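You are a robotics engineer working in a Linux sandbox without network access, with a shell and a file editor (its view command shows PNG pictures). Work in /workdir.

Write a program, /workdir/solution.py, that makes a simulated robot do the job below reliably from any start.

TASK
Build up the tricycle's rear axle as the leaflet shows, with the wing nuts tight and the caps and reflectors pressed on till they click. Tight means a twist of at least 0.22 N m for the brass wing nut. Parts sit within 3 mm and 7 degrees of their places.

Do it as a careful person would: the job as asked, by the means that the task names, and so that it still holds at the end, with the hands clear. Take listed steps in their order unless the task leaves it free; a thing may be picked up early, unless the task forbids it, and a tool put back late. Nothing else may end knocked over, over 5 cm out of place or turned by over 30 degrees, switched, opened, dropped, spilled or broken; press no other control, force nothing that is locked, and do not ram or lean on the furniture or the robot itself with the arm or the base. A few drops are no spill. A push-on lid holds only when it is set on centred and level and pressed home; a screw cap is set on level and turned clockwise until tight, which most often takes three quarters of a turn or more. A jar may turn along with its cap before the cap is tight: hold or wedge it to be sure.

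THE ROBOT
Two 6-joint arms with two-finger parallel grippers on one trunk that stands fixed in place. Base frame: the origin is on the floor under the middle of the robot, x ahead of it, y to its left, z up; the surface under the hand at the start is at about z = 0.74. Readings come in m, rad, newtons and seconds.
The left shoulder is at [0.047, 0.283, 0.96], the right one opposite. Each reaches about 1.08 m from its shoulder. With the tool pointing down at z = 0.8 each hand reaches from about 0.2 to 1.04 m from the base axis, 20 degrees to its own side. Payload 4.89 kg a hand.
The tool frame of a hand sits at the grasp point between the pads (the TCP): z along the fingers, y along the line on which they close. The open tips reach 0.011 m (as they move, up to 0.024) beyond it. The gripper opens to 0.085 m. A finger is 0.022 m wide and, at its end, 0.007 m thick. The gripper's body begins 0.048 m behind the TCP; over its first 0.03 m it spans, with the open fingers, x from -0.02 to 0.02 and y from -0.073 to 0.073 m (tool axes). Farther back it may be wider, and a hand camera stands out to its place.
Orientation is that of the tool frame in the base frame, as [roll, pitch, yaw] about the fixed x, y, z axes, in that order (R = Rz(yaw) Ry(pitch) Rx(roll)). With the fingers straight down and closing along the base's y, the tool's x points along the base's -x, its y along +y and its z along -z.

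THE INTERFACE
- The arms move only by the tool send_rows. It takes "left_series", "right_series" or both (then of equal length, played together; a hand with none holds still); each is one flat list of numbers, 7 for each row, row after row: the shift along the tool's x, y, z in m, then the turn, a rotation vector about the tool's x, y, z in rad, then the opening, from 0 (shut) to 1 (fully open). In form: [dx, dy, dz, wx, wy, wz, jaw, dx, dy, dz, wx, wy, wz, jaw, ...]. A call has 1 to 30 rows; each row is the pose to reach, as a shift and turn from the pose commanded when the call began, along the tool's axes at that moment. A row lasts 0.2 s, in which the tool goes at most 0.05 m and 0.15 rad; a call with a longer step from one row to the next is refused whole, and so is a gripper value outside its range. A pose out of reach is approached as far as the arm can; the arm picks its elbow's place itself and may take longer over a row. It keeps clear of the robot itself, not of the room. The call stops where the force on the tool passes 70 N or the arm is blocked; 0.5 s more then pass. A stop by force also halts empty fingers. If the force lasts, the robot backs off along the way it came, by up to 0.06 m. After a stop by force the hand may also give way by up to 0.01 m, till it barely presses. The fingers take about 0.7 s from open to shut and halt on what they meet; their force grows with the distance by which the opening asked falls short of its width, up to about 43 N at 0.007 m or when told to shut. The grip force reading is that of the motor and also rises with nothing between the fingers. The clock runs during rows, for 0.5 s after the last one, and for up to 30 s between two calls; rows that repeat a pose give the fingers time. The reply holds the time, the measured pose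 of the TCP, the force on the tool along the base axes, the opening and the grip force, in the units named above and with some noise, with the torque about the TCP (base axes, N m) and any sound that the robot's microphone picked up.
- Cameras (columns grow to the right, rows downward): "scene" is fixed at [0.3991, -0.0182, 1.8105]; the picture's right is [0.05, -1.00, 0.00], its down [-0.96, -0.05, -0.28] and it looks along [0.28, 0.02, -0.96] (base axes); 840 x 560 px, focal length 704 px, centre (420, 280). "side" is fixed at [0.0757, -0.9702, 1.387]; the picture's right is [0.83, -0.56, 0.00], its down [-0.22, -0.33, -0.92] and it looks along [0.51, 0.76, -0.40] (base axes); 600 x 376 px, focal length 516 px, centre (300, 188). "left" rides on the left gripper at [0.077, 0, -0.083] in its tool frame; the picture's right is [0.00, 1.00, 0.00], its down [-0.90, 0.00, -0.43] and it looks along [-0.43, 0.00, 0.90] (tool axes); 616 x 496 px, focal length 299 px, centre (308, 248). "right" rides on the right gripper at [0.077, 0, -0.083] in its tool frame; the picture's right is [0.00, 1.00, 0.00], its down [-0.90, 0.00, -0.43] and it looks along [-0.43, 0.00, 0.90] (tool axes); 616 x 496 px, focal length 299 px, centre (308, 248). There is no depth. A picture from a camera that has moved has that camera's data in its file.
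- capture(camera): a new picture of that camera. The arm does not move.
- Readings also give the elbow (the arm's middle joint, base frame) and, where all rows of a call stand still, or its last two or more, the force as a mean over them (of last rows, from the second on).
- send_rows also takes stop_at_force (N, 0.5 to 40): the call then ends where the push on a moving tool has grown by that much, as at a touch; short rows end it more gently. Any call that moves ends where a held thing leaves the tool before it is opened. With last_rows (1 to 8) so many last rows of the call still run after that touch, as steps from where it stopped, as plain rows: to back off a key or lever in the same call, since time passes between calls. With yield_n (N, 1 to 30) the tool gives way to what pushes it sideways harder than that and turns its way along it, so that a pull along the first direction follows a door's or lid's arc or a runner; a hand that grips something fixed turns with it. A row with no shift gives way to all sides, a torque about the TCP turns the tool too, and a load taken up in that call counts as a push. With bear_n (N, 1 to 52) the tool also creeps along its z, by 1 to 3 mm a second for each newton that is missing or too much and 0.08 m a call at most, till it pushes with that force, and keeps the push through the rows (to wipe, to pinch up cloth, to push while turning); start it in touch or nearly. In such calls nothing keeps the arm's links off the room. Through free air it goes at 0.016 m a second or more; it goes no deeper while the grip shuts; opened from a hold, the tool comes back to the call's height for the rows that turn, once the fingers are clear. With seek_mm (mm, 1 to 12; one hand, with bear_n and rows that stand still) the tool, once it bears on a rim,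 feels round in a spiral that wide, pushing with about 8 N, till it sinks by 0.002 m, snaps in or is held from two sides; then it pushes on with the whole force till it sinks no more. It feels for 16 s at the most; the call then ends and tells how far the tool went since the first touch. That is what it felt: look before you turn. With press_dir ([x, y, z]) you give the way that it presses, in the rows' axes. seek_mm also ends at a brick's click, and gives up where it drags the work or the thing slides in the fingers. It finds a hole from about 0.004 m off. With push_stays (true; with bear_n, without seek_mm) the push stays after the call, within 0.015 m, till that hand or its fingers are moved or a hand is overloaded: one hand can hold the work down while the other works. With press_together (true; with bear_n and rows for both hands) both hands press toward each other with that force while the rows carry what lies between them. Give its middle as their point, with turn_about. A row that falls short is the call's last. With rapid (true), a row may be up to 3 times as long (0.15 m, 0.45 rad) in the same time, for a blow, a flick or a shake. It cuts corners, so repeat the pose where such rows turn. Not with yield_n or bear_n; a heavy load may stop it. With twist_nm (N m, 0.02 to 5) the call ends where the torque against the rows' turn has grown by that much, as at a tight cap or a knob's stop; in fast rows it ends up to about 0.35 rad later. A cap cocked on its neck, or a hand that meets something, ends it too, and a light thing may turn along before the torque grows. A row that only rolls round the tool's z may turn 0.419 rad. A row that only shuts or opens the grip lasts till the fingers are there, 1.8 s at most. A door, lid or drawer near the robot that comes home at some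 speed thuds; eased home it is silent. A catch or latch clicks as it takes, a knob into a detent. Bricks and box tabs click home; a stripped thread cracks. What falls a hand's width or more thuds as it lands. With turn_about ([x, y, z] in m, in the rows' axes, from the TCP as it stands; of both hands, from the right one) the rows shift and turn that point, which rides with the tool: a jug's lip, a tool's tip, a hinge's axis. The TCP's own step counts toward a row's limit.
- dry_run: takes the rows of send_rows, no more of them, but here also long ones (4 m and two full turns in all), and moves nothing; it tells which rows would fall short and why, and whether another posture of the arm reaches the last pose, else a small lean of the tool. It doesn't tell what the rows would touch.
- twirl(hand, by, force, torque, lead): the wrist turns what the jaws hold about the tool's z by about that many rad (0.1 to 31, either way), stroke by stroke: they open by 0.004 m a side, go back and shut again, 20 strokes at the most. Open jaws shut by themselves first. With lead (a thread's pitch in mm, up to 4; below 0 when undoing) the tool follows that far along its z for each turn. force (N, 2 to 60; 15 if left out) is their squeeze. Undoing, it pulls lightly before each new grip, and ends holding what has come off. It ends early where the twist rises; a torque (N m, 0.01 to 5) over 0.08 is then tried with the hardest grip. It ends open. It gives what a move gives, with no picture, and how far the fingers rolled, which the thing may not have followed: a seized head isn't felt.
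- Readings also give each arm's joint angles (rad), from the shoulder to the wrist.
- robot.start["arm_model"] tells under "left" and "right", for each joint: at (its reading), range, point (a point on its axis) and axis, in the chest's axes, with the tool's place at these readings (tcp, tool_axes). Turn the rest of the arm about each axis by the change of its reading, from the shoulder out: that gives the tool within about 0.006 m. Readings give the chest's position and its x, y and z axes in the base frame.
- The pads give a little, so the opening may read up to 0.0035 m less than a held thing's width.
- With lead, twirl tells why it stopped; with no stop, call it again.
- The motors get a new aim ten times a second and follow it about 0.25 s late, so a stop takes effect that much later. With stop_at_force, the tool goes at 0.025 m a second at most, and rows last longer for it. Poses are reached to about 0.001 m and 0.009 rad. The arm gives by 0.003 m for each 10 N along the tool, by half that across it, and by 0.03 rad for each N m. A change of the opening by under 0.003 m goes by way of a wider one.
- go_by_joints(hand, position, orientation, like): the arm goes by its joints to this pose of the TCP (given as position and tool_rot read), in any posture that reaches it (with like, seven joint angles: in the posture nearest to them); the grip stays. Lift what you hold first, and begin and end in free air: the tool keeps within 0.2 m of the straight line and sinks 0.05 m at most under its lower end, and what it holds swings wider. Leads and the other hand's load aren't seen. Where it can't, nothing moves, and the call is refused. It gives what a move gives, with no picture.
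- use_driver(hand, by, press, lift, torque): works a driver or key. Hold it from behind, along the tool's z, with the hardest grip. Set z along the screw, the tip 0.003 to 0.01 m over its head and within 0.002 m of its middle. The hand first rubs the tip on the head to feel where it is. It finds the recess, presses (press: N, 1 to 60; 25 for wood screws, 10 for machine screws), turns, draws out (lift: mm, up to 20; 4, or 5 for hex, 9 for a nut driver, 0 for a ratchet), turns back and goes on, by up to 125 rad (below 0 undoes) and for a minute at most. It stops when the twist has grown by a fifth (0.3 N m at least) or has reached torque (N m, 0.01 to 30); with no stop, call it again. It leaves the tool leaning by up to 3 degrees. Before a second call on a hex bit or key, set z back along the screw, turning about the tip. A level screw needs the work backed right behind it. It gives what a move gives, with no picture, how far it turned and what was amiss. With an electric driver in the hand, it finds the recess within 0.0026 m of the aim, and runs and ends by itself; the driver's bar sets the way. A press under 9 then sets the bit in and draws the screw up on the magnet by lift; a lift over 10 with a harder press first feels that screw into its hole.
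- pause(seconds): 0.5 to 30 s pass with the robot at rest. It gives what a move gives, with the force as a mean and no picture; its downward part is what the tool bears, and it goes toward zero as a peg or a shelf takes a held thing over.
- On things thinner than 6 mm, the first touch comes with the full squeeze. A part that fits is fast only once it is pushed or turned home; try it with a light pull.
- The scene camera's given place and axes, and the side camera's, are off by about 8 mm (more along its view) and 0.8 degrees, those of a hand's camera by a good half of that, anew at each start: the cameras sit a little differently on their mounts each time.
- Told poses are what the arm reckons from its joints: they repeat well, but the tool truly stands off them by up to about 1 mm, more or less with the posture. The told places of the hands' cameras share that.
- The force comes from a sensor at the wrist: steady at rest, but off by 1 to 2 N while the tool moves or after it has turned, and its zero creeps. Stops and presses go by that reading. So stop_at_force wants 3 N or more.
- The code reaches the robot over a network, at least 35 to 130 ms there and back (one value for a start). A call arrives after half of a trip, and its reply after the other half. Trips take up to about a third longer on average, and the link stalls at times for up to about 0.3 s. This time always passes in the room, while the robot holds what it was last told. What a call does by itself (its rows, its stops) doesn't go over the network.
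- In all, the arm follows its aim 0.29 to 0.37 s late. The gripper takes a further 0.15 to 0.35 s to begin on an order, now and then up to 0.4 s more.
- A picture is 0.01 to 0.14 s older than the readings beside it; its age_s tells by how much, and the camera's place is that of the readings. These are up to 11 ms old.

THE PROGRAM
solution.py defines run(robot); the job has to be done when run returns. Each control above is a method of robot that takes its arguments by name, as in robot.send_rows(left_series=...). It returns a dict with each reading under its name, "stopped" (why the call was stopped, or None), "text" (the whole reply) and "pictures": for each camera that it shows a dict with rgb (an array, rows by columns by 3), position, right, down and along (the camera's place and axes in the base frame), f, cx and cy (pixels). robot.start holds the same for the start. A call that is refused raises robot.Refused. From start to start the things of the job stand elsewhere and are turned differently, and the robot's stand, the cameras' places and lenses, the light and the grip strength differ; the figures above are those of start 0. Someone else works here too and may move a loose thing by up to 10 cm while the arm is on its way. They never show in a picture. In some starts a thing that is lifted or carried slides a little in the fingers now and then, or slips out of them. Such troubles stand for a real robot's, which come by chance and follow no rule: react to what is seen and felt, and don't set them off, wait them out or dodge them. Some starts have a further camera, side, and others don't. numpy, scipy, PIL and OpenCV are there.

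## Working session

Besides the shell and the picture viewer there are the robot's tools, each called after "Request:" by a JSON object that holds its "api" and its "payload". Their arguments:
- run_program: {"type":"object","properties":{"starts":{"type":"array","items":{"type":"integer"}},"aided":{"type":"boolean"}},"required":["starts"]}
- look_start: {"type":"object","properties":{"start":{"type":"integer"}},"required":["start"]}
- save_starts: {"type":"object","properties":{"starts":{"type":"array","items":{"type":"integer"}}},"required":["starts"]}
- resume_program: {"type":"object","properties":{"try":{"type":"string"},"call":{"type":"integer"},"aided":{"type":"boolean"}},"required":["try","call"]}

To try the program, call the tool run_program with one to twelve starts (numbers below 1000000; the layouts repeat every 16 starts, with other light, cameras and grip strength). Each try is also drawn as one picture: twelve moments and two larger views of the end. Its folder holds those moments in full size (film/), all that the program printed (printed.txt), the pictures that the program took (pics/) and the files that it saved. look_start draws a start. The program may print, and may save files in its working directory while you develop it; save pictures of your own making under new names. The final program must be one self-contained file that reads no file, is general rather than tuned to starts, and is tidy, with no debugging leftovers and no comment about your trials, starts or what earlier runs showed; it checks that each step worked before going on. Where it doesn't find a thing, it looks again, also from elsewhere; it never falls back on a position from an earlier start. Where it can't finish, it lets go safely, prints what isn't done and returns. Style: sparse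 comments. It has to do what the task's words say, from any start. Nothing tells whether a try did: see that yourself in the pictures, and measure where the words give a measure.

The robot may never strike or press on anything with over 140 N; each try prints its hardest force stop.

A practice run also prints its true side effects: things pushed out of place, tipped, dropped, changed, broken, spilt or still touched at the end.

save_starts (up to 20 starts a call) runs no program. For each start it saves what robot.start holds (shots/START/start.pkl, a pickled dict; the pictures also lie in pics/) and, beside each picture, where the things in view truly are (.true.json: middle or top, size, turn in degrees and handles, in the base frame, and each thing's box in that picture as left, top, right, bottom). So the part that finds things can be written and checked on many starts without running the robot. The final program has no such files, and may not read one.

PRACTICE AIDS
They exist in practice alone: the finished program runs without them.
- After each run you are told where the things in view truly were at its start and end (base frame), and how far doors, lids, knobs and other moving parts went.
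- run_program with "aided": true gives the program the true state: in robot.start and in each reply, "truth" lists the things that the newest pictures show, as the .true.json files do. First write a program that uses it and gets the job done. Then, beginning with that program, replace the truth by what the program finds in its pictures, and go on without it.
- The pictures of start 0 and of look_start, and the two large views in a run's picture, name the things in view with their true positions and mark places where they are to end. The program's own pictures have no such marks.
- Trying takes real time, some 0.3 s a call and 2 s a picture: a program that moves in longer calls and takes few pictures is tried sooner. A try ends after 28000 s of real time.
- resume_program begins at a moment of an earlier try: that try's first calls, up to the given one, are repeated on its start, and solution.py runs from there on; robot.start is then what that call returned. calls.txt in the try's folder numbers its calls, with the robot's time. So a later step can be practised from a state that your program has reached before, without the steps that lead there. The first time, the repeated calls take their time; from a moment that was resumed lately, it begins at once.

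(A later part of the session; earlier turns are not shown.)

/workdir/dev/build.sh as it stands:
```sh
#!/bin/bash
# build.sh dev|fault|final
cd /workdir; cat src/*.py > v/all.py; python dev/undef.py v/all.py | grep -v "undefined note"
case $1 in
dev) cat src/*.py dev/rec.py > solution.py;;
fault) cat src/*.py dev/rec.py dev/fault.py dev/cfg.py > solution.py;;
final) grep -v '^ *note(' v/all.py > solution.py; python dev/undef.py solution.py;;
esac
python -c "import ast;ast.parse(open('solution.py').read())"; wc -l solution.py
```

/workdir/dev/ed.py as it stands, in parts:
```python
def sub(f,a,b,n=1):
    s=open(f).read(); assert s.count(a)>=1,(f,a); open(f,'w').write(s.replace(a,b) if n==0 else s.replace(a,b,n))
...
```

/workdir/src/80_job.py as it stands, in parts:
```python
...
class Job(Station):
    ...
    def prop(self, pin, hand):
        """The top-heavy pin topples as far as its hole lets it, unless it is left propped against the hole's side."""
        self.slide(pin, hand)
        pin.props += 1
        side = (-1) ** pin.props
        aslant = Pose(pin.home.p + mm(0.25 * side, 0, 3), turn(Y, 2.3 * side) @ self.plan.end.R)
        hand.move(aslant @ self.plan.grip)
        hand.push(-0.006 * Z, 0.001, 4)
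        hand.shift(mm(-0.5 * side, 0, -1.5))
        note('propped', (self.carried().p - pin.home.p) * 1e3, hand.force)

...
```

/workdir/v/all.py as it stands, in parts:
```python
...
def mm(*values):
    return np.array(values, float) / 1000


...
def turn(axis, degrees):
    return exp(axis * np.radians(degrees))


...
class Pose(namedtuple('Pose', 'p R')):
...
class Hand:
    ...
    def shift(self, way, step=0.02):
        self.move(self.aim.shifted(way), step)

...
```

```bash
cd /workdir && cat src/60_plan.py src/70_search.py; cat dev/pl.py dev/rec.py dev/ed.py; cat solution.py | head -80
```

```text
# ---------------------------------------------------------------- choosing a hand and a grip

SLACK = 0.009
STAND_OFF = 0.035
LIFT = 0.03
FIRST_TURN = 75
BENCH_SPOTS = np.vstack([lattice((-30, 35), (-252, 252), (0,)), (-50, -440, 0), (-130, -325, 8)]) / 1000
SPOTS = np.vstack([BENCH_SPOTS, mm((-8, 0, 124), (-150, 0, 8), (-140, 325, 8))])

# grip is the tool's pose in the part's frame; start and end are poses of the part
Plan = namedtuple('Plan', 'cost hand grip width start end')


def tilt_cost(pointing_z):
    tilt = np.degrees(np.arccos(np.clip(-pointing_z, -1, 1)))
    return np.where(tilt < 91, (tilt / 50) ** 2, np.inf)


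def grip_costs(hand, grip, pose, way, boxes, guided=False):
    """Cost of each place of the grip with the part in this pose, free to move along the way."""
    costs, gap = np.full(len(grip.places), np.inf), grip.width + SLACK
    R, places = pose.R @ grip.R, pose(grip.places)
    path = places.mean(0) + np.array([way, 0.6 * way, -STAND_OFF * R[:, 2], -0.6 * STAND_OFF * R[:, 2]])
    if (tilt_cost(R[2, 2]) < np.inf and all(hand.spare_reach(Pose(p, R)) > -0.008 for p in path)
            and hand.clearance(path, R, gap, boxes).min() > 0):
        open_ones = distance(np.vstack(places[:, None] + fingers(PAD[::4], gap) @ R.T), boxes)
        for k in np.flatnonzero(open_ones.reshape(len(places), -1).min(1) > 0):
            spare = min(hand.spare_reach(Pose(places[k] + along, R)) for along in (0, way * guided))
            room = min(hand.clearance(places[k], R, gap, boxes)[0],
                       distance(places[k] + fingers(PAD[::4], grip.width + 0.002) @ R.T, boxes).min())
            if spare > 0.001 and room > 0.0003:
                costs[k] = tilt_cost(R[2, 2]) + 3 * np.exp(-room / 0.0015) + np.exp(-spare / 0.02)
    return costs


def moves(hands, part, start, ends, way, boxes, extra=0, grips=None, span=1):
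    """Plans that take the part from start to one of the ends against the way, best first.

    The grip has to do for span ends in a row; extra is a further cost of each end.
    """
    @functools.cache
    def leaving(n, j):
        return grip_costs(*takings[n][:2], ends[j % len(ends)], way, boxes, part.sits(ends[0]))

    if not hands or not ends:
        return
    shape, boxes, takings, found = part.shape, np.array(boxes), [], {}
    starts = [start.spun(a) for a in shape.spins]
    if shape.reversible:
        starts += [pose @ Pose(np.zeros(3), DOWN) for pose in starts]
    for hand, grip in itertools.product(hands, grips or shape.grips):
        base = grip.costs + max(0, 0.3 - 3 * hand.side * (start.p[1] + ends[0].p[1]))
        base += sum(old.hand is hand and np.allclose(old.grip.R, grip.R) for old in part.failures)
        takings.append((hand, grip, np.array([base + grip_costs(hand, grip, pose, LIFT * Z, boxes) for pose in starts])))
    turned = np.arccos(np.clip([[(np.sum(a.R * b.R) - 1) / 2 for b in ends] for a in starts], -1, 1))
    between = 0.3 * turned + 1.5 * (turned > 0.15) * (shape is not NUT) + extra
    between += [2 * sum(norm(end.p - old) < 0.02 for old in part.stops) for end in ends]
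    ups = np.array([end.R[2] for end in ends])
    bounds = np.array([costs.min(1)[:, None] + between + tilt_cost(ups @ grip.R[:, 2]) for _, grip, costs in takings])
    given = set()
    for n, i, j in zip(*np.unravel_index(bounds.argsort(None), bounds.shape)):
        for end in sorted(found.keys() - given, key=lambda end: found[end].cost):
            if found[end].cost <= bounds[n, i, j]:
                given.add(end)
                yield found[end]
        if bounds[n, i, j] == np.inf:
            break
        hand, grip, costs = takings[n]
        if j not in given:
            costs = costs[i] + between[i, j] + np.max([leaving(n, j - k) for k in range(span)], 0)
            if costs.min() < (found[j].cost if j in found else np.inf):
                found[j] = Plan(costs.min(), hand, Pose(grip.places[costs.argmin()], grip.R), grip.width, starts[i], ends[j])
    yield from sorted((found[end] for end in found.keys() - given), key=lambda plan: plan.cost)


def plan_fit(hands, part, start, boxes):
    shape, home = part.shape, part.home
    if shape is not NUT:
        return next(moves(hands, part, start, [home.spun(a) for a in shape.spins], home.z * (part.run + 0.008), boxes), None)
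    if angle(start.z, Z) < 1:
        ends = [home.shifted(part.run * Z).spun(a) for a in range(0, 360, 15)]
        grips = [grip for grip in shape.grips if grip.width < 0.02 and grip.R[2, 2] < -0.95]
        hands = [hand for hand in hands if fork_pose(hand, part)]
        for plan in moves(hands, part, start, ends, 0.008 * Z, boxes, 0, grips, FIRST_TURN // 15 + 1):
            return plan._replace(end=plan.end.shifted(-part.run * Z))


def fork_pose(hand, nut):
    """The tool's pose astride the fitted nut's wings, leaning no more than the arm's reach makes it."""
    for lean in range(0, 13, 2):
        R = turn(unit(cross(Z, hand.shoulder - nut.home.p)), lean) @ DOWN
        pose = Pose(nut.home.p + (0.015 + lean / 6000) * Z - 0.016 * R[:, 2], R)
        if hand.spare_reach(pose) > 0.008:
            return pose.spun(-np.degrees(hand.roll(pose)))


def free_spots(shape, spots, boxes):
    return [spot for spot in spots if distance(spot, boxes)[0] < 0.002
            and distance(spot, [b for b in boxes if b[1, 2] > spot[2] + 0.002])[0] > shape.radius + 0.006]


def plan_regrip(hands, part, start, boxes, direct=None):
    """A move that sets the part up for fitting: a nut on its foot, any other part in, on or by its cradle."""
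    shape, store = part.shape, part.store
    if shape is NUT:
        ends = [resting(NUT, spot, turn(Z, a) @ turn(X, tip)) for spot in free_spots(NUT, SPOTS, boxes)
                for tip in (0, 14, 28) if tip <= angle(start.z, Z) for a in range(0, 360, 30)]
    elif shape is WASHER and abs(start.z[2]) > 0.7:
        ends = [resting(WASHER, np.r_[store.p[:2], 0.013], turn(Z, a)) for a in shape.spins]
    elif shape is REFLECTOR:
        ends = [resting(REFLECTOR, mm(-150, -325, 8), store.spun(a).R) for a in shape.spins]
    else:
        ends = [Pose(store.p, turn(Z, a) @ store.R).spun(b) for a in (0, 180) for b in shape.spins]
    tipped = np.array([angle(end.z, Z) / 14 * (shape is NUT) for end in ends])
    far = np.array([3 * norm(end.p - start.p) for end in ends])
    tries = Counter()
    for plan in moves(hands, part, start, ends, LIFT * Z, boxes, tipped + far):
        spot = tuple(plan.end(shape.middle)[:2].round(3))
        tries[spot] += 1
        then = tries[spot] <= 6 and plan_fit(hands, part, squared_up(shape, plan.end, 30), boxes)
        if then and (not direct or then.cost < direct.cost - 1.5):
            return plan._replace(cost=plan.cost + max(0, then.cost - 5))


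def plan_next(hands, part, start, boxes):
    return plan_fit(hands, part, start, boxes) or plan_regrip(hands, part, start, boxes)


def plan_detour(hands, part, start, boxes, spots, later_boxes):
    """A move to the open bench, lying as it does, from where the part can be taken further."""
    ends = [resting(part.shape, spot, turn(Z, a) @ start.R)
            for spot in free_spots(part.shape, spots, boxes) for a in range(0, 360, 45)]
    best, far = None, np.array([3 * norm(end.p - start.p) for end in ends])
    for k, plan in enumerate(moves(hands, part, start, ends, LIFT * Z, boxes, far)):
        if best and best.cost < plan.cost + 3.5 + 0.7 * k:
            break
        then = plan_next(hands, part, plan.end, later_boxes)
        if then and (not best or plan.cost + then.cost < best.cost):
            best = plan._replace(cost=plan.cost + then.cost)
    return best


# ---------------------------------------------------------------- drawing a part into the open

Stroke = namedtuple('Stroke', 'hand start opening way')
SHUT = fingers(np.vstack([PAD, KNUCKLE]), 0)


def lies_thin(part):
    return np.ptp(part.pose(part.shape.points)[:, 2]) < 0.005


def room_round(spots, boxes, above):
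    """Level distance from each spot to the nearest box that rises above this height."""
    return distance(spots, [b + [-Z, Z] for b in boxes if b[1, 2] > above and b[0, 2] < 0.2])


def ways_out(part, boxes):
    """Level shifts that the part is free to make, those that end most in the open first."""
    cloud, middle, ways = part.pose(part.shape.cloud), part.pose(part.shape.middle), []
    floor, top = cloud[:, 2].min() + 0.002, cloud[:, 2].max()
    walls = boxes[boxes[:, 1, 2] > floor]
    for heading in range(0, 360, 15):
        for way in np.outer(np.arange(0.01, 0.151, 0.01), turn(Z, heading) @ X):
            if distance(cloud + way, walls).min() < min(0, distance(cloud, walls).min() - 0.001):
                break
            openness = (3 * room_round(middle + way, boxes, top + 0.03)[0]
                        + 2 * min(0.07, room_round(middle + way, OFF_BENCH, -1)[0])
                        + 3 * min(0.015, room_round(cloud + way, boxes, floor).min()))
            ways.append((0.5 * norm(way) - openness + 0.1 * sum(angle(way, old) < 40 for old in part.pushes), heading, way))
    shortest = {}
    for _, heading, way in sorted(ways, key=lambda w: w[0]):
        if 0.025 < norm(way) < 0.6 * shortest.get(heading, 1):
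            shortest[heading] = norm(way)
            yield way


def touches(hands, spot, boxes, cloud=None):
    """Hands, poses and openings with the fingers' lowest edge at the spot, shut or astride the cloud; best first."""
    found = []
    for lean in range(0, 61, 6):
        for heading, yaw in itertools.product(np.linspace(0, 360, lean // 2 + 1, endpoint=False), range(0, 360, 15)):
            R, opening, cost = turn(turn(Z, heading) @ X, lean) @ tool(yaw, 0), 0, 0
            tips = SHUT @ R.T
            p = spot - tips[tips[:, 2] < tips[:, 2].min() + 0.001].mean(0)
            if cloud is not None:
                across, level = cloud @ R[:, 1], R[:, 1] * [1, 1, 0]
                opening = np.ptp(across) + SLACK
                raised = max(0, tips[:, 2].min() - (fingers(PAD, min(opening, OPEN)) @ R[2]).min())
                if opening > OPEN or raised > 0.35 * np.ptp(cloud[:, 2]):
                    continue
                p, cost = p + raised * Z, 200 * raised + 20 * opening
                p = p + level * ((across.min() + across.max()) / 2 - p @ R[:, 1]) / (level @ level)
            for hand in hands:
                spare = hand.spare_reach(Pose(p, R))
                if spare > 0.001 and (room := hand.clearance(p + 0.003 * Z, R, opening, boxes)[0]) > 0:
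                    found.append((cost + tilt_cost(R[2, 2]) + np.exp(-room / 0.004) + np.exp(-spare / 0.1),
                                  hand, Pose(p, R), opening))
    found.sort(key=lambda touch: touch[0])
    return [touch[1:] for touch in found[::len(found) // 150 + 1]]


def plan_stroke(hands, part, boxes):
    """The fingers nip the part anyhow, or, shut, draw a washer along under their tips and push any other from behind."""
    cloud, boxes, middle = part.pose(part.shape.cloud), np.array(boxes), part.pose(part.shape.middle)
    top, height = cloud[:, 2].max(), np.ptp(cloud[:, 2])
    crown = cloud[cloud[:, 2] > top - 0.002].mean(0) if lies_thin(part) else middle
    means = [(np.r_[middle[:2], max(top - height, floor_under(middle)[2]) + 0.001], cloud, (0,)),
             (np.r_[crown[:2], top], None, (0,) if lies_thin(part) else (0.8, 0.55))]
    for spot, astride, depths in means[::-1] if len(part.pushes) % 2 else means:
        options = touches(hands, spot, boxes, astride)
        for way in ways_out(part, boxes) if options else []:
            ahead = unit(way)
            for depth, (hand, (p, R), opening) in itertools.product(depths, options):
                p = p - depth * height * Z - 0.003 * ahead * (not opening)
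                if depth:
                    tips = p + SHUT @ R.T
                    p = p - ahead * ((tips[tips[:, 2] < top + 0.004] @ ahead).max() - (cloud @ ahead).min() + 0.003)
                path = p + np.vstack([np.outer((1, 0), way) - STAND_OFF * R[:, 2], np.outer((0, 1, 0.25, 0.5, 0.75), way)])
                if all(hand.spare_reach(Pose(q, R)) > 0.001 and hand.clearance(q, R, opening, boxes)[0] > 0 for q in path):
                    return Stroke(hand, Pose(p, R), opening, way)


# ---------------------------------------------------------------- keeping track of the parts

AREAS = np.array([(-110, -200, 10), (-90, -400, 10), (20, -170, 10), (-160, 0, 10), (140, -300, 10), (60, -520, 10),
                  (-90, 0, 10), (-110, 200, 10), (20, 170, 10), (120, 300, 10), (-80, 370, 10), (70, 0, 80)]) / 1000


class Station:
    """The hands and the parts; a part whose pose is None has to be looked for."""

    def __init__(self, robot):
        self.robot, self.parts, self.hands, self.held = robot, leaflet(), [], None

    def obstacles(self, *without):
        return FIXTURES + [b for part in self.parts if part.pose and part not in (*without, self.held)
                           for b in part.shape.boxes(part.pose)]

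    def hazards(self):
        """The obstacles, and a layer over the bench as high as any part that is not found yet."""
        return self.obstacles() + [box((-240, 290), (-700, 440), (-999, 2000 * part.shape.radius + 10))
                                   for part in self.parts if not part.pose]

    def use(self, hand):
        for other in self.hands:
            if other is not hand:
                other.park()
        return hand

    def get_bearings(self):
        """Finds the bench and sets up both hands; gives the views taken on the way."""
        def take_hands(frame):
            self.hands = [Hand(self.robot, reply, name, side, frame, self.hazards) for name, side in SIDES]

        reply, cameras = self.robot.start, ('scene', 'left', 'right')
        frame, score = find_bench([View(reply['pictures'][name]) for name in cameras])
        note('bench', frame * 1e3, score)
        if score < 0.5:
            take_hands(frame)
            for hand in self.hands:
                hand.move(hand.aim.shifted(mm(-60, 80 * hand.side, 60)).spun(40 * hand.side))
            reply = self.hands[-1].reply
            frame, score = find_bench([View(self.robot.capture(camera=name)['pictures'][name]) for name in cameras])
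            if score < 0.4:
                raise GiveUp('the axle stand is not in sight')
        take_hands(frame)
        return [view for hand in self.hands for view in self.use(hand).calibrate()]

    def sight(self, hand, part, pose, shifts=None):
        """Where a new picture shows the part near this pose, if it does."""
        view = hand.look()
        if shifts is None:
            shifts = (X, Y) if angle(view.o - pose.p, Z) < 65 else unit(cross(view.o - pose.p, Z))
        seen, edges = snap([view], part.shape, pose, self.obstacles(part), shifts, Z if part.shape is NUT else ())
        note('sight', part.name, (seen.p - pose.p) * 1e3, round(edges, 2))
        return seen if edges > 0.4 else None

    def masked(self, view, part):
        """The view with the known things marked, so that they are not taken for this part."""
        brass, grey = [], GREY_BODIES + [lattice(*DECK.T)] * (part.shape is WHEEL)
        for other in self.parts:
            if other.pose and other is not part:
                (brass if other.shape.colour in ('brass', 'orange') else grey).extend(map(other.pose, other.shape.pieces))
        view.no_brass, view.no_grey = view.mask(brass), view.mask(grey)
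        return view

    def views_of(self, part, spot, nearest):
        """Takes one view of the spot after another, each from a new side."""
        choices = [(hand, hand.viewpoints(spot, nearest, self.obstacles())) for hand in self.hands]
        hand, options = max(choices, key=lambda choice: len(choice[1]) + 100 * choice[0].side * spot[1])
        ways = []
        while options:
            pose, way, _ = options.pop(np.argmin([
                cost + 12 * norm(log(hand.pose.R.T @ pose.R)) + 150 * sum(np.exp(-angle(way, old) / 20) for old in ways)
                for pose, way, cost in options]))
            try:
                self.use(hand).travel(pose, OPEN)
            except Retry:
                continue
            ways.append(way)
            yield self.masked(hand.look(), part)

    def inspect(self, part, spot, guess, sure, follow=True):
        """Sets the part's pose if it lies at this spot; gives the views taken."""
        shape, boxes, views, fits = part.shape, self.obstacles(), [], []
        guesses = [guess] if guess and norm(guess.p - spot) < shape.radius + 0.03 else []
        for view in itertools.islice(self.views_of(part, spot, 0.15 + 1.3 * shape.radius), 5):
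            views.append(view)
            if len(views) >= 3:
                pose, colour, edges = fit = find_pose(views, shape, spot, boxes, guesses)
                note('inspect', part.name, spot * 1e3, pose.p * 1e3, angle(pose.z, Z), colour, edges)
                if follow and colour > 0.6 and edges > 0.4 and norm(pose(shape.middle) - spot) > shape.radius + 0.03:
                    return views + self.inspect(part, pose(shape.middle), part.store, sure, False)
                fits.append(fit)
                if edges > 0.58 or edges + colour < 0.9:
                    break
        for pose, colour, edges in sorted(fits, key=lambda fit: fit.edges):
            air = distance(pose(shape.cloud), boxes).min()
            if min(edges, colour) > 0.45 and edges + 0.5 * colour > sure and air > -0.015 and shape.rests(pose, boxes):
                part.pose = pose.shifted(-Z * air) if abs(air) < 0.0015 else pose
        return views

    def find(self, part, guess=None, views=()):
        """Looks for the part in this pose and all over the bench, then once more from other sides."""
        part.pose, shape, boxes = None, part.shape, self.obstacles(part)
        chart = chart_of([self.masked(view, part) for view in views], shape, boxes)
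        areas = sorted(AREAS, key=lambda area: norm(area - guess.p)) if guess else AREAS
        sweeps = [self.views_of(part, area, 0.3) for area in areas]
        for least, sure in ((0.2 if shape is PIN else 0.33, 0.95), (0.12, 0.84)):
            tried = []
            if guess:
                chart += chart_of(self.inspect(part, guess(shape.middle), guess, sure), shape, boxes)
            for sweep in [[]] + sweeps:
                chart += chart_of(itertools.islice(sweep, 1), shape, boxes)
                for score, spot in likely_spots(chart, shape)[:6]:
                    if not part.pose and score > least and all(norm(spot - old) > 0.015 for old in tried):
                        note('spot', round(score, 2), spot * 1e3)
                        tried.append(spot)
                        chart += chart_of(self.inspect(part, spot, part.store, sure), shape, boxes)
                if part.pose:
                    return
        raise GiveUp(f'the {part.name} is nowhere to be seen')
import glob,pickle,re,sys,itertools
import numpy as np
# pl.py RUN : each propping of a pin: x, Fx, Fz > seen lean / true tilt
for d in sorted(glob.glob(f'/workdir/runs/{sys.argv[1]}*')):
    S=pickle.load(open(d+'/shots.pkl','rb')); out={'right':[],'left':[]}
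    def true(s,k): return [t['tilt'] for t in s.get('truth') or [] if 'pin' in t['name'] and t['centre'][2]>.84 and (t['centre'][1]>s['frame'][1])==(k=='left')]
    for l in open(d+'/log.txt'):
        if m:=re.search(r'plan (\w+) linch',l): k=m[1]
        v=[float(x) for x in re.findall(r'-?[\d.]+',l)] if 'propped' in l or ' lean ' in l and 'PRINT' not in l else 0
        if 'propped' in l: p=v
        elif v:
            s=min(S,key=lambda s:abs(s['t']-v[0])); out[k].append((v[0],f"{p[1]:.1f},{p[4]:.0f},{p[6]:.0f}>{v[1]:.0f}/{''.join(map(str,true(s,k)))}"))
    for k,o in out.items():
        if o: print(d[-3:],k[0],' '.join(x for _,x in o),'later',[g for g,_ in itertools.groupby(t for s in S if s['t']>o[-1][0] for t in true(s,k))])

import pickle, time, json, inspect, sys
np.set_printoptions(precision=1, suppress=True, linewidth=200)
_look, _shots, _jobs, _log = Hand.look, [], [], open('log.txt', 'w')
def _say(pl):
    a, b = pl.start @ pl.grip, pl.end @ pl.grip
    return f"{pl.cost:.1f} {pl.hand.name} w{pl.width*1e3:.0f} off {(~pl.grip).p*1e3} tilt {angle(a.z,-Z):.0f}>{angle(b.z,-Z):.0f} turn {np.degrees(norm(log(a.R.T@b.R))):.0f} to {pl.end.p*1e3}"
def note(*a):
    t = max([h.reply['t'] for h in _jobs[0].hands] + [0])
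    _log.write(f'{t:6.1f} ' + ' '.join(_say(x) if isinstance(x, Plan) else f'{x:.4g}' if isinstance(x, (float, np.floating)) else str(x)[:200] for x in a) + '\n'); _log.flush()
_print = print
def print(*a):
    _print(*a); note('PRINT', *a)
_init = Job.__init__
def _job_init(self, robot):
    _init(self, robot); _jobs.append(self)
    cap = robot.capture
    class R:
        def __getattr__(s, k): return getattr(robot, k)
        def capture(s, **kw):
            r = cap(**kw); self.truth = r.get('truth'); return r
    self.robot = R()
Job.__init__ = _job_init
def _saving_look(self, *a, **k):
    v = _look(self, *a, **k)
    f = sys._getframe(1); who = []; part = pose = None
    while f and len(who) < 4:
        who.append(f.f_code.co_name)
        if part is None: part = f.f_locals.get('part') or f.f_locals.get('nut')
        if pose is None and f.f_code.co_name == 'sight': pose = tuple(f.f_locals['pose'])
        f = f.f_back
    job = _jobs[0]
    _shots.append(dict(n=len(_shots), hand=self.name, who=who, part=job.parts.index(part) if part in job.parts else None, expect=pose, p=self.pose.p, R=self.pose.R, gap=self.gap, frame=self.frame, seat=self.seat, gain=self.gain,
                       poses=[q.pose and tuple(q.pose) for q in job.parts], truth=job.truth, t=self.reply['t'], tag=''))
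    pickle.dump(_shots, open('shots.pkl', 'wb'))
    return v
Hand.look = _saving_look
_cal = Hand.calibrate
def _calibrate(self):
    r = _cal(self); note('frame', self.name, self.frame * 1e3, self.seat * 1e3); return r
Hand.calibrate = _calibrate
_play = Hand.play
def _traced_play(self, *a, **k):
    try:
        return _play(self, *a, **k)
    finally:
        _trace.write(f"{self.reply['t']:6.1f} {self.name} {sys._getframe(1).f_code.co_name}<{sys._getframe(2).f_code.co_name} {self.pose.p*1e3} F{self.force} T{self.torque*100} gap {self.gap*1e3:.1f} {' '.join(l for l in self.reply['text'].split(chr(10)) if l.startswith('heard'))} {self.stopped or ''}\n"); _trace.flush()
_trace = open('trace.txt', 'w')
Hand.play = _traced_play
def sub(f,a,b,n=1):
    s=open(f).read(); assert s.count(a)>=1,(f,a); open(f,'w').write(s.replace(a,b) if n==0 else s.replace(a,b,n))
def between(f,a,b,new):
    s=open(f).read(); i=s.index(a); j=s.index(b,i) if b else len(s); open(f,'w').write(s[:i]+new+s[j:])
"""Builds up the tricycle's rear axle in the order of the leaflet.

All planning is in the bench frame: its origin is on the bench top under the middle of the
axle stand, x points away from the robot and y runs along the axle. Each hand finds that
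frame, and its own camera's seat, from the screws that hold the fixtures down.
"""
import functools
import itertools
import re
from collections import Counter, namedtuple

import cv2
import numpy as np
from scipy import ndimage
from scipy.optimize import least_squares
from scipy.spatial.transform import Rotation

X, Y, Z = np.eye(3)
DOWN = np.diag([-1.0, 1.0, -1.0])
OPEN = 0.085
norm = np.linalg.norm


class GiveUp(Exception):
    """The job cannot go on."""


class Retry(Exception):
    """This attempt at a part has failed; the part has to be found again."""


class Moved(Retry):
    """The part has moved, through no fault of the grip that was chosen."""


def mm(*values):
    return np.array(values, float) / 1000


def unit(v):
    return v / max(norm(v), 1e-12)


def cross(a, b):
    return np.array([a[1] * b[2] - a[2] * b[1], a[2] * b[0] - a[0] * b[2], a[0] * b[1] - a[1] * b[0]])


def exp(w):
    return cv2.Rodrigues(np.asarray(w, float))[0]


def log(R):
    return Rotation.from_matrix(R).as_rotvec()


def turn(axis, degrees):
    return exp(axis * np.radians(degrees))


def angle(a, b):
    return np.degrees(np.arccos(np.clip(unit(a) @ unit(b), -1, 1)))


def swing(a, b):
    """Rotation vector of the least turn from direction a to direction b."""
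    axis = cross(a, b)
    if norm(axis) < 1e-9:
        axis = cross(a, X if abs(a[0]) < 0.9 else Y)
    return unit(axis) * np.radians(angle(a, b))


def tool(yaw, tilt):
    """Fingers down and turned by yaw, then tipped away from the camera's side by tilt."""
    return turn(Z, yaw) @ turn(Y, -tilt) @ DOWN


class Pose(namedtuple('Pose', 'p R')):
    def __matmul__(self, other):
        return Pose(self.p + self.R @ other.p, self.R @ other.R)
```

```bash
cd /workdir && tail -60 solution.py; cat runs/044*/printed.txt | head -60 | cut -c1-220
```

```text
        around = target + lattice((-0.012, 0.012), (-0.012, 0.012), (0.004,))
        for yaw, tilt in itertools.product(range(-150, 181, 30), (-15, 0, 15, 30, 45, 60)):
            R = tool(yaw, tilt)
            for away in nearest + np.array([0, 0.05, 0.12, 0.2]):
                pose = Pose(target - R @ (CAMERA + sight * away), R)
                if self.spare_reach(pose) > 0.005 and self.clearance(*pose, OPEN, hazards)[0] > 0.025:
                    covered = hidden(pose(CAMERA), around, boxes).mean()
                    found.append((pose, pose(CAMERA) - target, 200 * away + 100 * covered + 0.2 * abs(tilt)))
                    break
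        return found

    def calibrate(self):
        s, views, spots = self.side, [], []
        stations = [((-110, 300), 0, 25, 0.27), ((-110, 260), 85, 15, 0.23), ((-130, 260), 0, -25, 0.22),
                    ((-60, 150), -45, 25, 0.25), ((-130, 220), -95, 15, 0.2),
                    ((-130, 290), 40, 0, 0.2), ((-130, 290), -50, -15, 0.2), ((-140, 240), 0, 35, 0.2)]
        for (x, y), yaw, tilt, away in stations:
            R = tool(s * yaw, tilt)
            pose = Pose(mm(x, s * y, 10) - R @ (CAMERA + np.array([-0.43, 0, 0.9]) * away), R)
            for _ in range(20):
                if self.spare_reach(pose) < 0.01:
                    pose = pose.shifted(-0.015 * X)
                elif self.clearance(*pose, OPEN, self.obstacles())[0] < 0.03:
                    pose = pose.shifted(0.015 * Z)
            self.travel(pose, OPEN)
            view = self.look()
            if not views:
                self.gain = view.gain = view.wood_gain()
            views.append(view)
            spots.append(find_screws(view))
            if len(views) >= 5:
                frame, seat, hits = fit_screws(views, spots, self.frame, self.seat)
                if (hits >= 3).sum() >= 5:
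                    self.seat = seat
                    self.set_frame(frame)
                    return views
        raise GiveUp(f'the {self.name} camera does not find the screws of the fixtures')
def note(*a): pass
np.set_printoptions(precision=1, suppress=True)
def run(robot):
    h = Hand(robot, robot.start, 'left', 1, FRAME, lambda: FIXTURES)
    h.seat = SEAT; h.opening = 0
    home = leaflet()[9].home
    base = Pose(mm(-3, 167.6, 138.2), exp(swing(h.pose.R[:, 1], X)) @ h.pose.R)
    grip = ~home @ base
    def look():
        v = h.look()
        fits = [snap([v], PIN, Pose(home.p + mm(0.11 * a, 0, 0), turn(Y, a) @ home.R), FIXTURES, X, Y) for a in (-5, 0, 5)]
        return np.degrees(max(fits, key=lambda f: f[1])[0].z[0])
    for lean, down in ((4, 1.5), (-4, 1.5), (5, 1.5), (-5, 1.5), (4, 0.3), (-4, 0.3), (3, 1.5), (-3, 1.5)):
        out = []
        for x in (0, 0.3, 0.6, 0.9, 1.2, 1.5, 1.8):
            pose = Pose(home.p - mm(np.sign(lean) * x, 0, 0), turn(Y, lean) @ home.R) @ grip
            h.move(pose.shifted(0.003 * Z))
            h.push(-0.006 * Z, 0.001, 4); h.shift(mm(0, 0, -down)); f = h.force
            h.set_opening(0.018); h.shift(-0.03 * h.aim.z, 0.01)
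            out.append(f'{x}:F{f[0] * np.sign(lean):.0f}>{look() * np.sign(lean):.0f}')
            h.move(base, 0.01); h.set_opening(0)
        print(lean, down, *out)
FRAME, SEAT = mm(800.1, 89.8, 739.5, 0.7), mm(1.6, -1.7, -1.7, 3., -2.5, -5.4)
4 1.5 0:F0>3 0.3:F-0>3 0.6:F-0>4 0.9:F-0>3 1.2:F3>2 1.5:F3>-6 1.8:F3>-6
-4 1.5 0:F-0>2 0.3:F-0>3 0.6:F0>3 0.9:F3>2 1.2:F5>2 1.5:F4>1 1.8:F4>1
5 1.5 0:F0>7 0.3:F-0>6 0.6:F3>3 0.9:F3>3 1.2:F3>3 1.5:F3>-4 1.8:F3>-6
-5 1.5 0:F-0>4 0.3:F3>2 0.6:F5>4 0.9:F5>3 1.2:F6>7 1.5:F6>5 1.8:F6>2
4 0.3 0:F1>7 0.3:F0>4 0.6:F1>4 0.9:F1>4 1.2:F1>2 1.5:F3>-8 1.8:F3>-8
-4 0.3 0:F0>7 0.3:F-0>3 0.6:F1>2 0.9:F3>2 1.2:F3>2 1.5:F4>1 1.8:F3>-9
3 1.5 0:F-0>8 0.3:F-0>8 0.6:F-0>2 0.9:F0>1 1.2:F1>-7 1.5:F3>-8 1.8:F3>-7
-3 1.5 0:F0>2 0.3:F1>3 0.6:F1>1 0.9:F0>1 1.2:F4>1 1.5:F5>-8 1.8:F4>-9
```

```bash
cd /workdir && python - <<'E'
import sys; sys.path.insert(0,'dev')
from ed import *
f='src/80_job.py'
sub(f,"aslant = Pose(pin.home.p + mm(0.25 * side, 0, 3), turn(Y, 2.3 * side) @ self.plan.end.R)","aslant = Pose(pin.home.p + mm(-0.7 * side, 0, 3), turn(Y, 4 * side) @ self.plan.end.R)")
sub(f,"hand.shift(mm(-0.5 * side, 0, -1.5))","hand.shift(-0.0015 * Z)")
E
dev/build.sh dev; awk 'length>120{print FILENAME":"FNR": "length}' src/*.py
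```

```text
unknown attrs {'stop', '_replace', 'x', 'send_rows', 'capture', 'Refused'}
unused {'__invert__', '__init__', '__call__', '__matmul__'}
1765 solution.py
src/20_parts.py:22: 122
src/20_parts.py:55: 121
src/20_parts.py:116: 125
src/20_parts.py:127: 126
src/40_fit.py:17: 121
src/44_find.py:11: 131
src/44_find.py:12: 127
src/50_hand.py:36: 122
src/50_hand.py:82: 121
src/50_hand.py:85: 122
src/50_hand.py:120: 121
src/50_hand.py:139: 122
src/60_plan.py:56: 121
src/60_plan.py:74: 125
src/60_plan.py:81: 125
src/60_plan.py:172: 124
src/60_plan.py:206: 121
src/60_plan.py:221: 123
src/60_plan.py:222: 123
src/70_search.py:63: 122
src/80_job.py:127: 133
```

```bash
cd /workdir && awk 'length>120{print FILENAME":"FNR": "$0}' src/*.py
```

```text
src/20_parts.py:22:         hold = np.sqrt(np.clip((inside - min(0.001, (high - low) / 8000)) / 0.003, 0, 1)).reshape(-1, 2, 9).mean(2).min(1)
src/20_parts.py:55:     def __init__(self, name, colour, pieces, rims, grips, spins=range(0, 360, 15), reversible=False, bore=0, cells=None):
src/20_parts.py:116:         return [Part(shape, s, facing(mm(*store) * [1, s, 1], s * Y), facing(mm(-3, s * y, 100), s * Y), run) for s in sides]
src/20_parts.py:127:         *[Part(REFLECTOR, s, facing(mm(-158, 55 * s - 325, 21), -X), facing(mm(-65, s * 48, 102), -X), 5.5) for s in (-1, 1)]]
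src/40_fit.py:17:         wood = cv2.medianBlur(np.uint8(100 * np.clip(grey, 0.44, 1 if colour == 'steel' else 0.6)), 71) / np.float32(100)
src/44_find.py:11:         hole, around = [np.percentile(view.sample(view.raw, face(rings([(r, 0), (r + 1, 0)]))).sum(1), 25) + 9 for r in (1.5, 6.5)]
src/44_find.py:12:         votes -= end * np.clip(np.log(around / hole) - 0.15, -0.2, 0.2) * ramp(end * pose.z @ unit(view.o - face.p), 0.15, 0.6)
src/50_hand.py:36:         self.pose = self.to_bench @ Pose(reading('position'), Rotation.from_euler('xyz', reading('tool_rot')).as_matrix())
src/50_hand.py:82:         groups = [(fingers(PAD, gap), 0), (fingers(KNUCKLE, gap), 0.002), (BODY, 0.005), ((links - places[0]) @ R, 0.06)]
src/50_hand.py:85:         return np.min([distance(np.vstack(places[:, None] + points @ R.T), boxes).reshape(len(places), -1).min(1) - margin
src/50_hand.py:120:             if all(self.spare_reach(b) > -0.001 and norm(log(a.R.T @ b.R)) < 0.147 and self.room(a, b, gap, boxes) > need
src/50_hand.py:139:         for (backs, squeeze), height in itertools.product((((0,), 0.0003), (detours, 0.0003), (detours, 0.004)), heights):
src/60_plan.py:56:         takings.append((hand, grip, np.array([base + grip_costs(hand, grip, pose, LIFT * Z, boxes) for pose in starts])))
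src/60_plan.py:74:                 found[j] = Plan(costs.min(), hand, Pose(grip.places[costs.argmin()], grip.R), grip.width, starts[i], ends[j])
src/60_plan.py:81:         return next(moves(hands, part, start, [home.spun(a) for a in shape.spins], home.z * (part.run + 0.008), boxes), None)
src/60_plan.py:172:             ways.append((0.5 * norm(way) - openness + 0.1 * sum(angle(way, old) < 40 for old in part.pushes), heading, way))
src/60_plan.py:206:     """The fingers nip the part anyhow, or, shut, draw a washer along under their tips and push any other from behind."""
src/60_plan.py:221:                 path = p + np.vstack([np.outer((1, 0), way) - STAND_OFF * R[:, 2], np.outer((0, 1, 0.25, 0.5, 0.75), way)])
src/60_plan.py:222:                 if all(hand.spare_reach(Pose(q, R)) > 0.001 and hand.clearance(q, R, opening, boxes)[0] > 0 for q in path):
src/70_search.py:63:                 (brass if other.shape.colour in ('brass', 'orange') else grey).extend(map(other.pose, other.shape.pieces))
src/80_job.py:127:         lift = max(LIFT * Z, LIFT / 2 * Z, key=lambda up: min(0.003, distance(start(part.shape.cloud) + up, self.obstacles()).min()))
```

Request:
{"api": "run_program", "payload": {"starts": [239,227,230,234,236,228], "aided": true}}

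```text
start 239: the program ran to its end; ended at 882 s after 390 calls; force stops 0; side effects: none; picture: runs/045_start239/film.png
truly, at the start (base frame, m): axle spacer middle [0.643, 0.08, 0.757], turned 0.0 degrees; axle washer middle [0.643, 0.13, 0.763], turned 0.0 degrees; axle washer middle [0.643, 0.17, 0.763], turned 0.0 degrees; repainted wheel middle [0.85, 0.39, 0.82], turned 0.0 degrees; linch pin middle [0.7, -0.235, 0.772], turned -90.0 degrees; axle spacer middle [0.643, 0.0, 0.757], turned 0.0 degrees; axle washer middle [0.643, -0.05, 0.763], turned 0.0 degrees; axle washer middle [0.643, -0.09, 0.763], turned 0.0 degrees; repainted wheel middle [0.85, -0.31, 0.82], turned 0.0 degrees; linch pin middle [0.7, -0.335, 0.772], turned -90.0 degrees; rubber tread middle [0.66, 0.365, 0.764], turned -90.0 degrees; axle cap middle [0.643, 0.22, 0.762], turned 0.0 degrees; tail reflector middle [0.642, -0.23, 0.761], turned -90.0 degrees; brass wing nut middle [0.657, -0.286, 0.76], turned 85.0 degrees; axle cap middle [0.643, -0.14, 0.762], turned 0.0 degrees; tail reflector middle [0.642, -0.34, 0.761], turned -90.0 degrees
truly, at the end (base frame, m): axle spacer middle [0.797, 0.137, 0.84], turned 0.0 degrees; axle washer middle [0.797, 0.15, 0.84], turned 0.0 degrees; axle washer middle [0.797, 0.191, 0.84], turned 0.0 degrees; repainted wheel middle [0.797, 0.17, 0.84], turned 0.0 degrees; linch pin middle [0.797, 0.198, 0.846], turned -90.0 degrees; axle spacer middle [0.797, -0.057, 0.84], turned 0.0 degrees; axle washer middle [0.797, -0.07, 0.84], turned 0.0 degrees; axle washer middle [0.797, -0.111, 0.84], turned 0.0 degrees; repainted wheel middle [0.797, -0.09, 0.839], turned 0.0 degrees; linch pin middle [0.797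, -0.118, 0.846], turned -90.0 degrees; rubber tread middle [0.796, 0.04, 0.861], turned -90.0 degrees; axle cap middle [0.797, 0.213, 0.84], turned 0.0 degrees; tail reflector middle [0.735, 0.088, 0.842], turned -90.0 degrees; brass wing nut middle [0.797, -0.018, 0.875], turned -152.0 degrees; axle cap middle [0.797, -0.133, 0.84], turned 0.0 degrees; tail reflector middle [0.735, -0.008, 0.842], turned -90.0 degrees
The rear axle is built up.

start 227: the program ran to its end; ended at 976 s after 412 calls; force stops 0; side effects: none; picture: runs/045_start227/film.png
truly, at the start (base frame, m): axle spacer middle [0.743, 0.18, 0.757], turned 0.0 degrees; axle washer middle [0.743, 0.23, 0.763], turned 0.0 degrees; axle washer middle [0.743, 0.27, 0.763], turned 0.0 degrees; repainted wheel middle [0.95, 0.49, 0.82], turned 0.0 degrees; linch pin middle [0.8, -0.135, 0.772], turned -90.0 degrees; axle spacer middle [0.743, 0.1, 0.757], turned 0.0 degrees; axle washer middle [0.743, 0.05, 0.763], turned 0.0 degrees; axle washer middle [0.743, 0.01, 0.763], turned 0.0 degrees; repainted wheel middle [0.95, -0.21, 0.82], turned 0.0 degrees; linch pin middle [0.8, -0.235, 0.772], turned -90.0 degrees; rubber tread middle [0.76, 0.465, 0.764], turned -90.0 degrees; axle cap middle [0.743, 0.32, 0.762], turned 0.0 degrees; tail reflector middle [0.742, -0.13, 0.761], turned -90.0 degrees; brass wing nut middle [0.819, -0.004, 0.751], turned -106.0 degrees; axle cap middle [0.743, -0.04, 0.762], turned 0.0 degrees; tail reflector middle [0.742, -0.24, 0.761], turned -90.0 degrees
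truly, at the end (base frame, m): axle spacer middle [0.897, 0.237, 0.84], turned 0.0 degrees; axle washer middle [0.897, 0.25, 0.84], turned 0.0 degrees; axle washer middle [0.897, 0.291, 0.84], turned 0.0 degrees; repainted wheel middle [0.897, 0.27, 0.84], turned 0.0 degrees; linch pin middle [0.897, 0.298, 0.846], turned -90.0 degrees; axle spacer middle [0.897, 0.043, 0.84], turned 0.0 degrees; axle washer middle [0.897, 0.03, 0.84], turned 0.0 degrees; axle washer middle [0.897, -0.011, 0.84], turned 0.0 degrees; repainted wheel middle [0.897, 0.01, 0.839], turned 0.0 degrees; linch pin middle [0.897, -0.018, 0.846], turned -90.0 degrees; rubber tread middle [0.896, 0.139, 0.861], turned -90.0 degrees; axle cap middle [0.897, 0.313, 0.84], turned 0.0 degrees; tail reflector middle [0.835, 0.188, 0.842], turned -90.0 degrees; brass wing nut middle [0.897, 0.082, 0.875], turned 93.0 degrees; axle cap middle [0.897, -0.033, 0.84], turned 0.0 degrees; tail reflector middle [0.835, 0.092, 0.842], turned -90.0 degrees
The rear axle is built up.

start 230: the program ran to its end; ended at 1066 s after 462 calls; force stops 0; side effects: none; picture: runs/045_start230/film.png
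truly, at the start (base frame, m): axle spacer middle [0.643, 0.08, 0.757], turned 0.0 degrees; axle washer middle [0.643, 0.13, 0.763], turned 0.0 degrees; axle washer middle [0.643, 0.17, 0.763], turned 0.0 degrees; repainted wheel middle [0.85, 0.39, 0.82], turned 0.0 degrees; linch pin middle [0.7, -0.235, 0.772], turned -90.0 degrees; axle spacer middle [0.643, 0.0, 0.757], turned 0.0 degrees; axle washer middle [0.643, -0.05, 0.763], turned 0.0 degrees; axle washer middle [0.643, -0.09, 0.763], turned 0.0 degrees; repainted wheel middle [0.85, -0.31, 0.82], turned 0.0 degrees; linch pin middle [0.7, -0.335, 0.772], turned -90.0 degrees; rubber tread middle [0.66, 0.365, 0.764], turned -90.0 degrees; axle cap middle [0.643, 0.219, 0.762], turned 0.0 degrees; tail reflector middle [0.642, -0.23, 0.761], turned -90.0 degrees; brass wing nut middle [0.703, -0.174, 0.747], turned 175.0 degrees; axle cap middle [0.643, -0.14, 0.762], turned 0.0 degrees; tail reflector middle [0.642, -0.34, 0.761], turned -90.0 degrees
truly, at the end (base frame, m): axle spacer middle [0.797, 0.137, 0.84], turned 0.0 degrees; axle washer middle [0.797, 0.15, 0.84], turned 0.0 degrees; axle washer middle [0.797, 0.19, 0.84], turned 0.0 degrees; repainted wheel middle [0.797, 0.17, 0.84], turned 0.0 degrees; linch pin middle [0.797, 0.197, 0.847], turned -69.0 degrees; axle spacer middle [0.797, -0.057, 0.84], turned 0.0 degrees; axle washer middle [0.797, -0.071, 0.84], turned 0.0 degrees; axle washer middle [0.797, -0.111, 0.84], turned 0.0 degrees; repainted wheel middle [0.797, -0.091, 0.84], turned 0.0 degrees; linch pin middle [0.797, -0.118, 0.846], turned -90.0 degrees; rubber tread middle [0.796, 0.039, 0.861], turned -90.0 degrees; axle cap middle [0.797, 0.213, 0.84], turned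 0.0 degrees; tail reflector middle [0.735, 0.088, 0.842], turned -90.0 degrees; brass wing nut middle [0.797, -0.018, 0.875], turned -150.0 degrees; axle cap middle [0.797, -0.133, 0.84], turned 0.0 degrees; tail reflector middle [0.735, -0.008, 0.842], turned -90.0 degrees
right wing nut: the part has slipped in the right hand
right wing nut: the part has slipped in the right hand
The rear axle is built up.

start 234: the program ran to its end; ended at 913 s after 395 calls; force stops 0; side effects: none; picture: runs/045_start234/film.png
truly, at the start (base frame, m): axle spacer middle [0.643, 0.08, 0.757], turned 0.0 degrees; axle washer middle [0.643, 0.13, 0.763], turned 0.0 degrees; axle washer middle [0.643, 0.17, 0.763], turned 0.0 degrees; repainted wheel middle [0.85, 0.39, 0.82], turned 0.0 degrees; linch pin middle [0.7, -0.235, 0.772], turned -90.0 degrees; axle spacer middle [0.643, 0.0, 0.757], turned 0.0 degrees; axle washer middle [0.643, -0.05, 0.763], turned 0.0 degrees; axle washer middle [0.643, -0.09, 0.763], turned 0.0 degrees; repainted wheel middle [0.85, -0.31, 0.82], turned 0.0 degrees; linch pin middle [0.7, -0.335, 0.772], turned -90.0 degrees; rubber tread middle [0.66, 0.365, 0.764], turned -90.0 degrees; axle cap middle [0.643, 0.219, 0.762], turned 0.0 degrees; tail reflector middle [0.642, -0.23, 0.761], turned -90.0 degrees; brass wing nut middle [0.954, -0.24, 0.751], turned -1.0 degrees; axle cap middle [0.643, -0.14, 0.762], turned 0.0 degrees; tail reflector middle [0.642, -0.34, 0.761], turned -90.0 degrees
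truly, at the end (base frame, m): axle spacer middle [0.797, 0.137, 0.84], turned 0.0 degrees; axle washer middle [0.797, 0.15, 0.84], turned 0.0 degrees; axle washer middle [0.797, 0.19, 0.84], turned 0.0 degrees; repainted wheel middle [0.797, 0.17, 0.84], turned 0.0 degrees; linch pin middle [0.797, 0.197, 0.846], turned -90.0 degrees; axle spacer middle [0.797, -0.057, 0.84], turned 0.0 degrees; axle washer middle [0.797, -0.071, 0.84], turned 0.0 degrees; axle washer middle [0.797, -0.111, 0.84], turned 0.0 degrees; repainted wheel middle [0.797, -0.091, 0.84], turned 0.0 degrees; linch pin middle [0.797, -0.118, 0.846], turned -90.0 degrees; rubber tread middle [0.798, 0.04, 0.861], turned -90.0 degrees; axle cap middle [0.797, 0.213, 0.84], turned 0.0 degrees; tail reflector middle [0.735, 0.088, 0.842], turned -90.0 degrees; brass wing nut middle [0.797, 0.098, 0.875], turned 57.0 degrees; axle cap middle [0.797, -0.133, 0.84], turned 0.0 degrees; tail reflector middle [0.735, -0.008, 0.842], turned -90.0 degrees
The rear axle is built up.

start 236: the program ran to its end; ended at 1018 s after 438 calls; force stops 0; side effects: none; picture: runs/045_start236/film.png
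truly, at the start (base frame, m): axle spacer middle [0.643, 0.08, 0.757], turned 0.0 degrees; axle washer middle [0.643, 0.13, 0.763], turned 0.0 degrees; axle washer middle [0.643, 0.17, 0.763], turned 0.0 degrees; repainted wheel middle [0.85, 0.39, 0.82], turned 0.0 degrees; linch pin middle [0.7, -0.235, 0.772], turned -90.0 degrees; axle spacer middle [0.643, 0.0, 0.757], turned 0.0 degrees; axle washer middle [0.643, -0.05, 0.763], turned 0.0 degrees; axle washer middle [0.643, -0.09, 0.763], turned 0.0 degrees; repainted wheel middle [0.85, -0.31, 0.82], turned 0.0 degrees; linch pin middle [0.7, -0.335, 0.772], turned -90.0 degrees; rubber tread middle [0.66, 0.365, 0.764], turned -90.0 degrees; axle cap middle [0.643, 0.219, 0.762], turned 0.0 degrees; tail reflector middle [0.642, -0.23, 0.761], turned -90.0 degrees; brass wing nut middle [0.688, -0.402, 0.747], turned 3.0 degrees; axle cap middle [0.643, -0.14, 0.762], turned 0.0 degrees; tail reflector middle [0.642, -0.34, 0.761], turned -90.0 degrees
truly, at the end (base frame, m): axle spacer middle [0.797, 0.137, 0.84], turned 0.0 degrees; axle washer middle [0.797, 0.15, 0.84], turned 0.0 degrees; axle washer middle [0.797, 0.19, 0.84], turned 0.0 degrees; repainted wheel middle [0.797, 0.17, 0.84], turned 0.0 degrees; linch pin middle [0.797, 0.198, 0.846], turned -90.0 degrees; axle spacer middle [0.797, -0.057, 0.84], turned 0.0 degrees; axle washer middle [0.797, -0.071, 0.84], turned 0.0 degrees; axle washer middle [0.797, -0.111, 0.84], turned 0.0 degrees; repainted wheel middle [0.797, -0.091, 0.839], turned 0.0 degrees; linch pin middle [0.796, -0.118, 0.846], turned -89.0 degrees; rubber tread middle [0.797, 0.039, 0.861], turned -90.0 degrees; axle cap middle [0.797, 0.213, 0.84], turned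 0.0 degrees; tail reflector middle [0.735, 0.088, 0.842], turned -90.0 degrees; brass wing nut middle [0.797, -0.018, 0.875], turned -9.0 degrees; axle cap middle [0.797, -0.133, 0.84], turned 0.0 degrees; tail reflector middle [0.735, -0.008, 0.842], turned -90.0 degrees
The rear axle is built up.

start 228: the program ran to its end; ended at 963 s after 407 calls; force stops 0; side effects: none; picture: runs/045_start228/film.png
truly, at the start (base frame, m): axle spacer middle [0.693, 0.18, 0.757], turned 0.0 degrees; axle washer middle [0.693, 0.23, 0.763], turned 0.0 degrees; axle washer middle [0.693, 0.27, 0.763], turned 0.0 degrees; repainted wheel middle [0.9, 0.49, 0.82], turned 0.0 degrees; linch pin middle [0.75, -0.135, 0.772], turned -90.0 degrees; axle spacer middle [0.693, 0.1, 0.757], turned 0.0 degrees; axle washer middle [0.693, 0.05, 0.763], turned 0.0 degrees; axle washer middle [0.693, 0.01, 0.763], turned 0.0 degrees; repainted wheel middle [0.9, -0.21, 0.82], turned 0.0 degrees; linch pin middle [0.75, -0.235, 0.772], turned -90.0 degrees; rubber tread middle [0.71, 0.465, 0.764], turned -90.0 degrees; axle cap middle [0.693, 0.319, 0.762], turned 0.0 degrees; tail reflector middle [0.692, -0.13, 0.761], turned -90.0 degrees; brass wing nut middle [0.636, -0.164, 0.747], turned 103.0 degrees; axle cap middle [0.693, -0.04, 0.762], turned 0.0 degrees; tail reflector middle [0.692, -0.24, 0.761], turned -90.0 degrees
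truly, at the end (base frame, m): axle spacer middle [0.847, 0.237, 0.84], turned 0.0 degrees; axle washer middle [0.847, 0.25, 0.84], turned 0.0 degrees; axle washer middle [0.847, 0.29, 0.84], turned 0.0 degrees; repainted wheel middle [0.847, 0.27, 0.84], turned 0.0 degrees; linch pin middle [0.847, 0.297, 0.846], turned -90.0 degrees; axle spacer middle [0.847, 0.043, 0.84], turned 0.0 degrees; axle washer middle [0.847, 0.029, 0.84], turned 0.0 degrees; axle washer middle [0.847, -0.011, 0.84], turned 0.0 degrees; repainted wheel middle [0.847, 0.009, 0.84], turned 0.0 degrees; linch pin middle [0.847, -0.018, 0.846], turned -90.0 degrees; rubber tread middle [0.847, 0.139, 0.861], turned -90.0 degrees; axle cap middle [0.847, 0.313, 0.84], turned 0.0 degrees; tail reflector middle [0.785, 0.188, 0.842], turned -90.0 degrees; brass wing nut middle [0.847, 0.082, 0.875], turned 172.0 degrees; axle cap middle [0.847, -0.033, 0.84], turned 0.0 degrees; tail reflector middle [0.785, 0.092, 0.842], turned -90.0 degrees
The rear axle is built up.
```

```bash
cd /workdir; python dev/pl.py 045; cat dev/tl.py; python dev/tl.py 045
```

```text
227 r 0.5,-0,3>-3/4 later [4]
227 l -0.0,-4,2>-4/4 later [4]
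228 r 0.4,-2,7>-4/4 later [4]
228 l 0.1,-4,2>-4/3 later [3]
230 r 0.5,-3,3>-3/3 later [3]
230 l 0.2,-0,4>-8/8 -0.2,3,2>2/3 later [3]
234 r 0.0,-2,4>-1/3 later [3]
234 l -0.1,-4,2>-2/3 later [3]
236 r 0.7,-1,3>-6/6 1.0,3,2>-6/6 0.5,-0,3>-5/6 later [6]
236 l 0.1,0,3>-7/6 -0.1,3,2>3/3 later [3]
239 r -0.2,-3,2>-2/3 later [3]
239 l -0.2,-3,2>-3/3 later [3]
import glob,pickle,collections,sys
import numpy as np
C=collections.defaultdict(collections.Counter)
for d in sorted(glob.glob('/workdir/runs/0*')):
    if int(d[14:17])<int(sys.argv[1]): continue
    try: S=pickle.load(open(d+'/shots.pkl','rb')); assert 'is built up' in open(d+'/printed.txt').read() or int(d[14:17])<22
    except: continue
    last={}
    for s in S:
        if s['part'] not in (13,14,15,16): continue
        for t in s.get('truth') or []:
            c=(np.array(t['centre'])-s['frame'][:3])*1e3
            if c[2]>95 and abs(c[1])<180 and abs(c[0]-(-65 if 'refl' in t['name'] else -3))<3: last[t['name'],round(c[1]/20)]=(t['tilt'],round(abs((t['yaw']+45)%90-45)) if 'nut' not in t['name'] and 'pin' not in t['name'] else 0)
    for (n,_),v in last.items(): C[n][v]+=1
for n in C: print(n,dict(C[n]))
axle spacer {(90, 0): 12}
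axle washer {(90, 0): 26}
repainted wheel {(90, 0): 14}
linch pin {(4, 0): 3, (3, 0): 8, (6, 0): 1}
rubber tread {(0, 0): 6}
axle cap {(90, 0): 12}
brass wing nut {(0, 0): 6}
tail reflector {(90, 0): 12}
```

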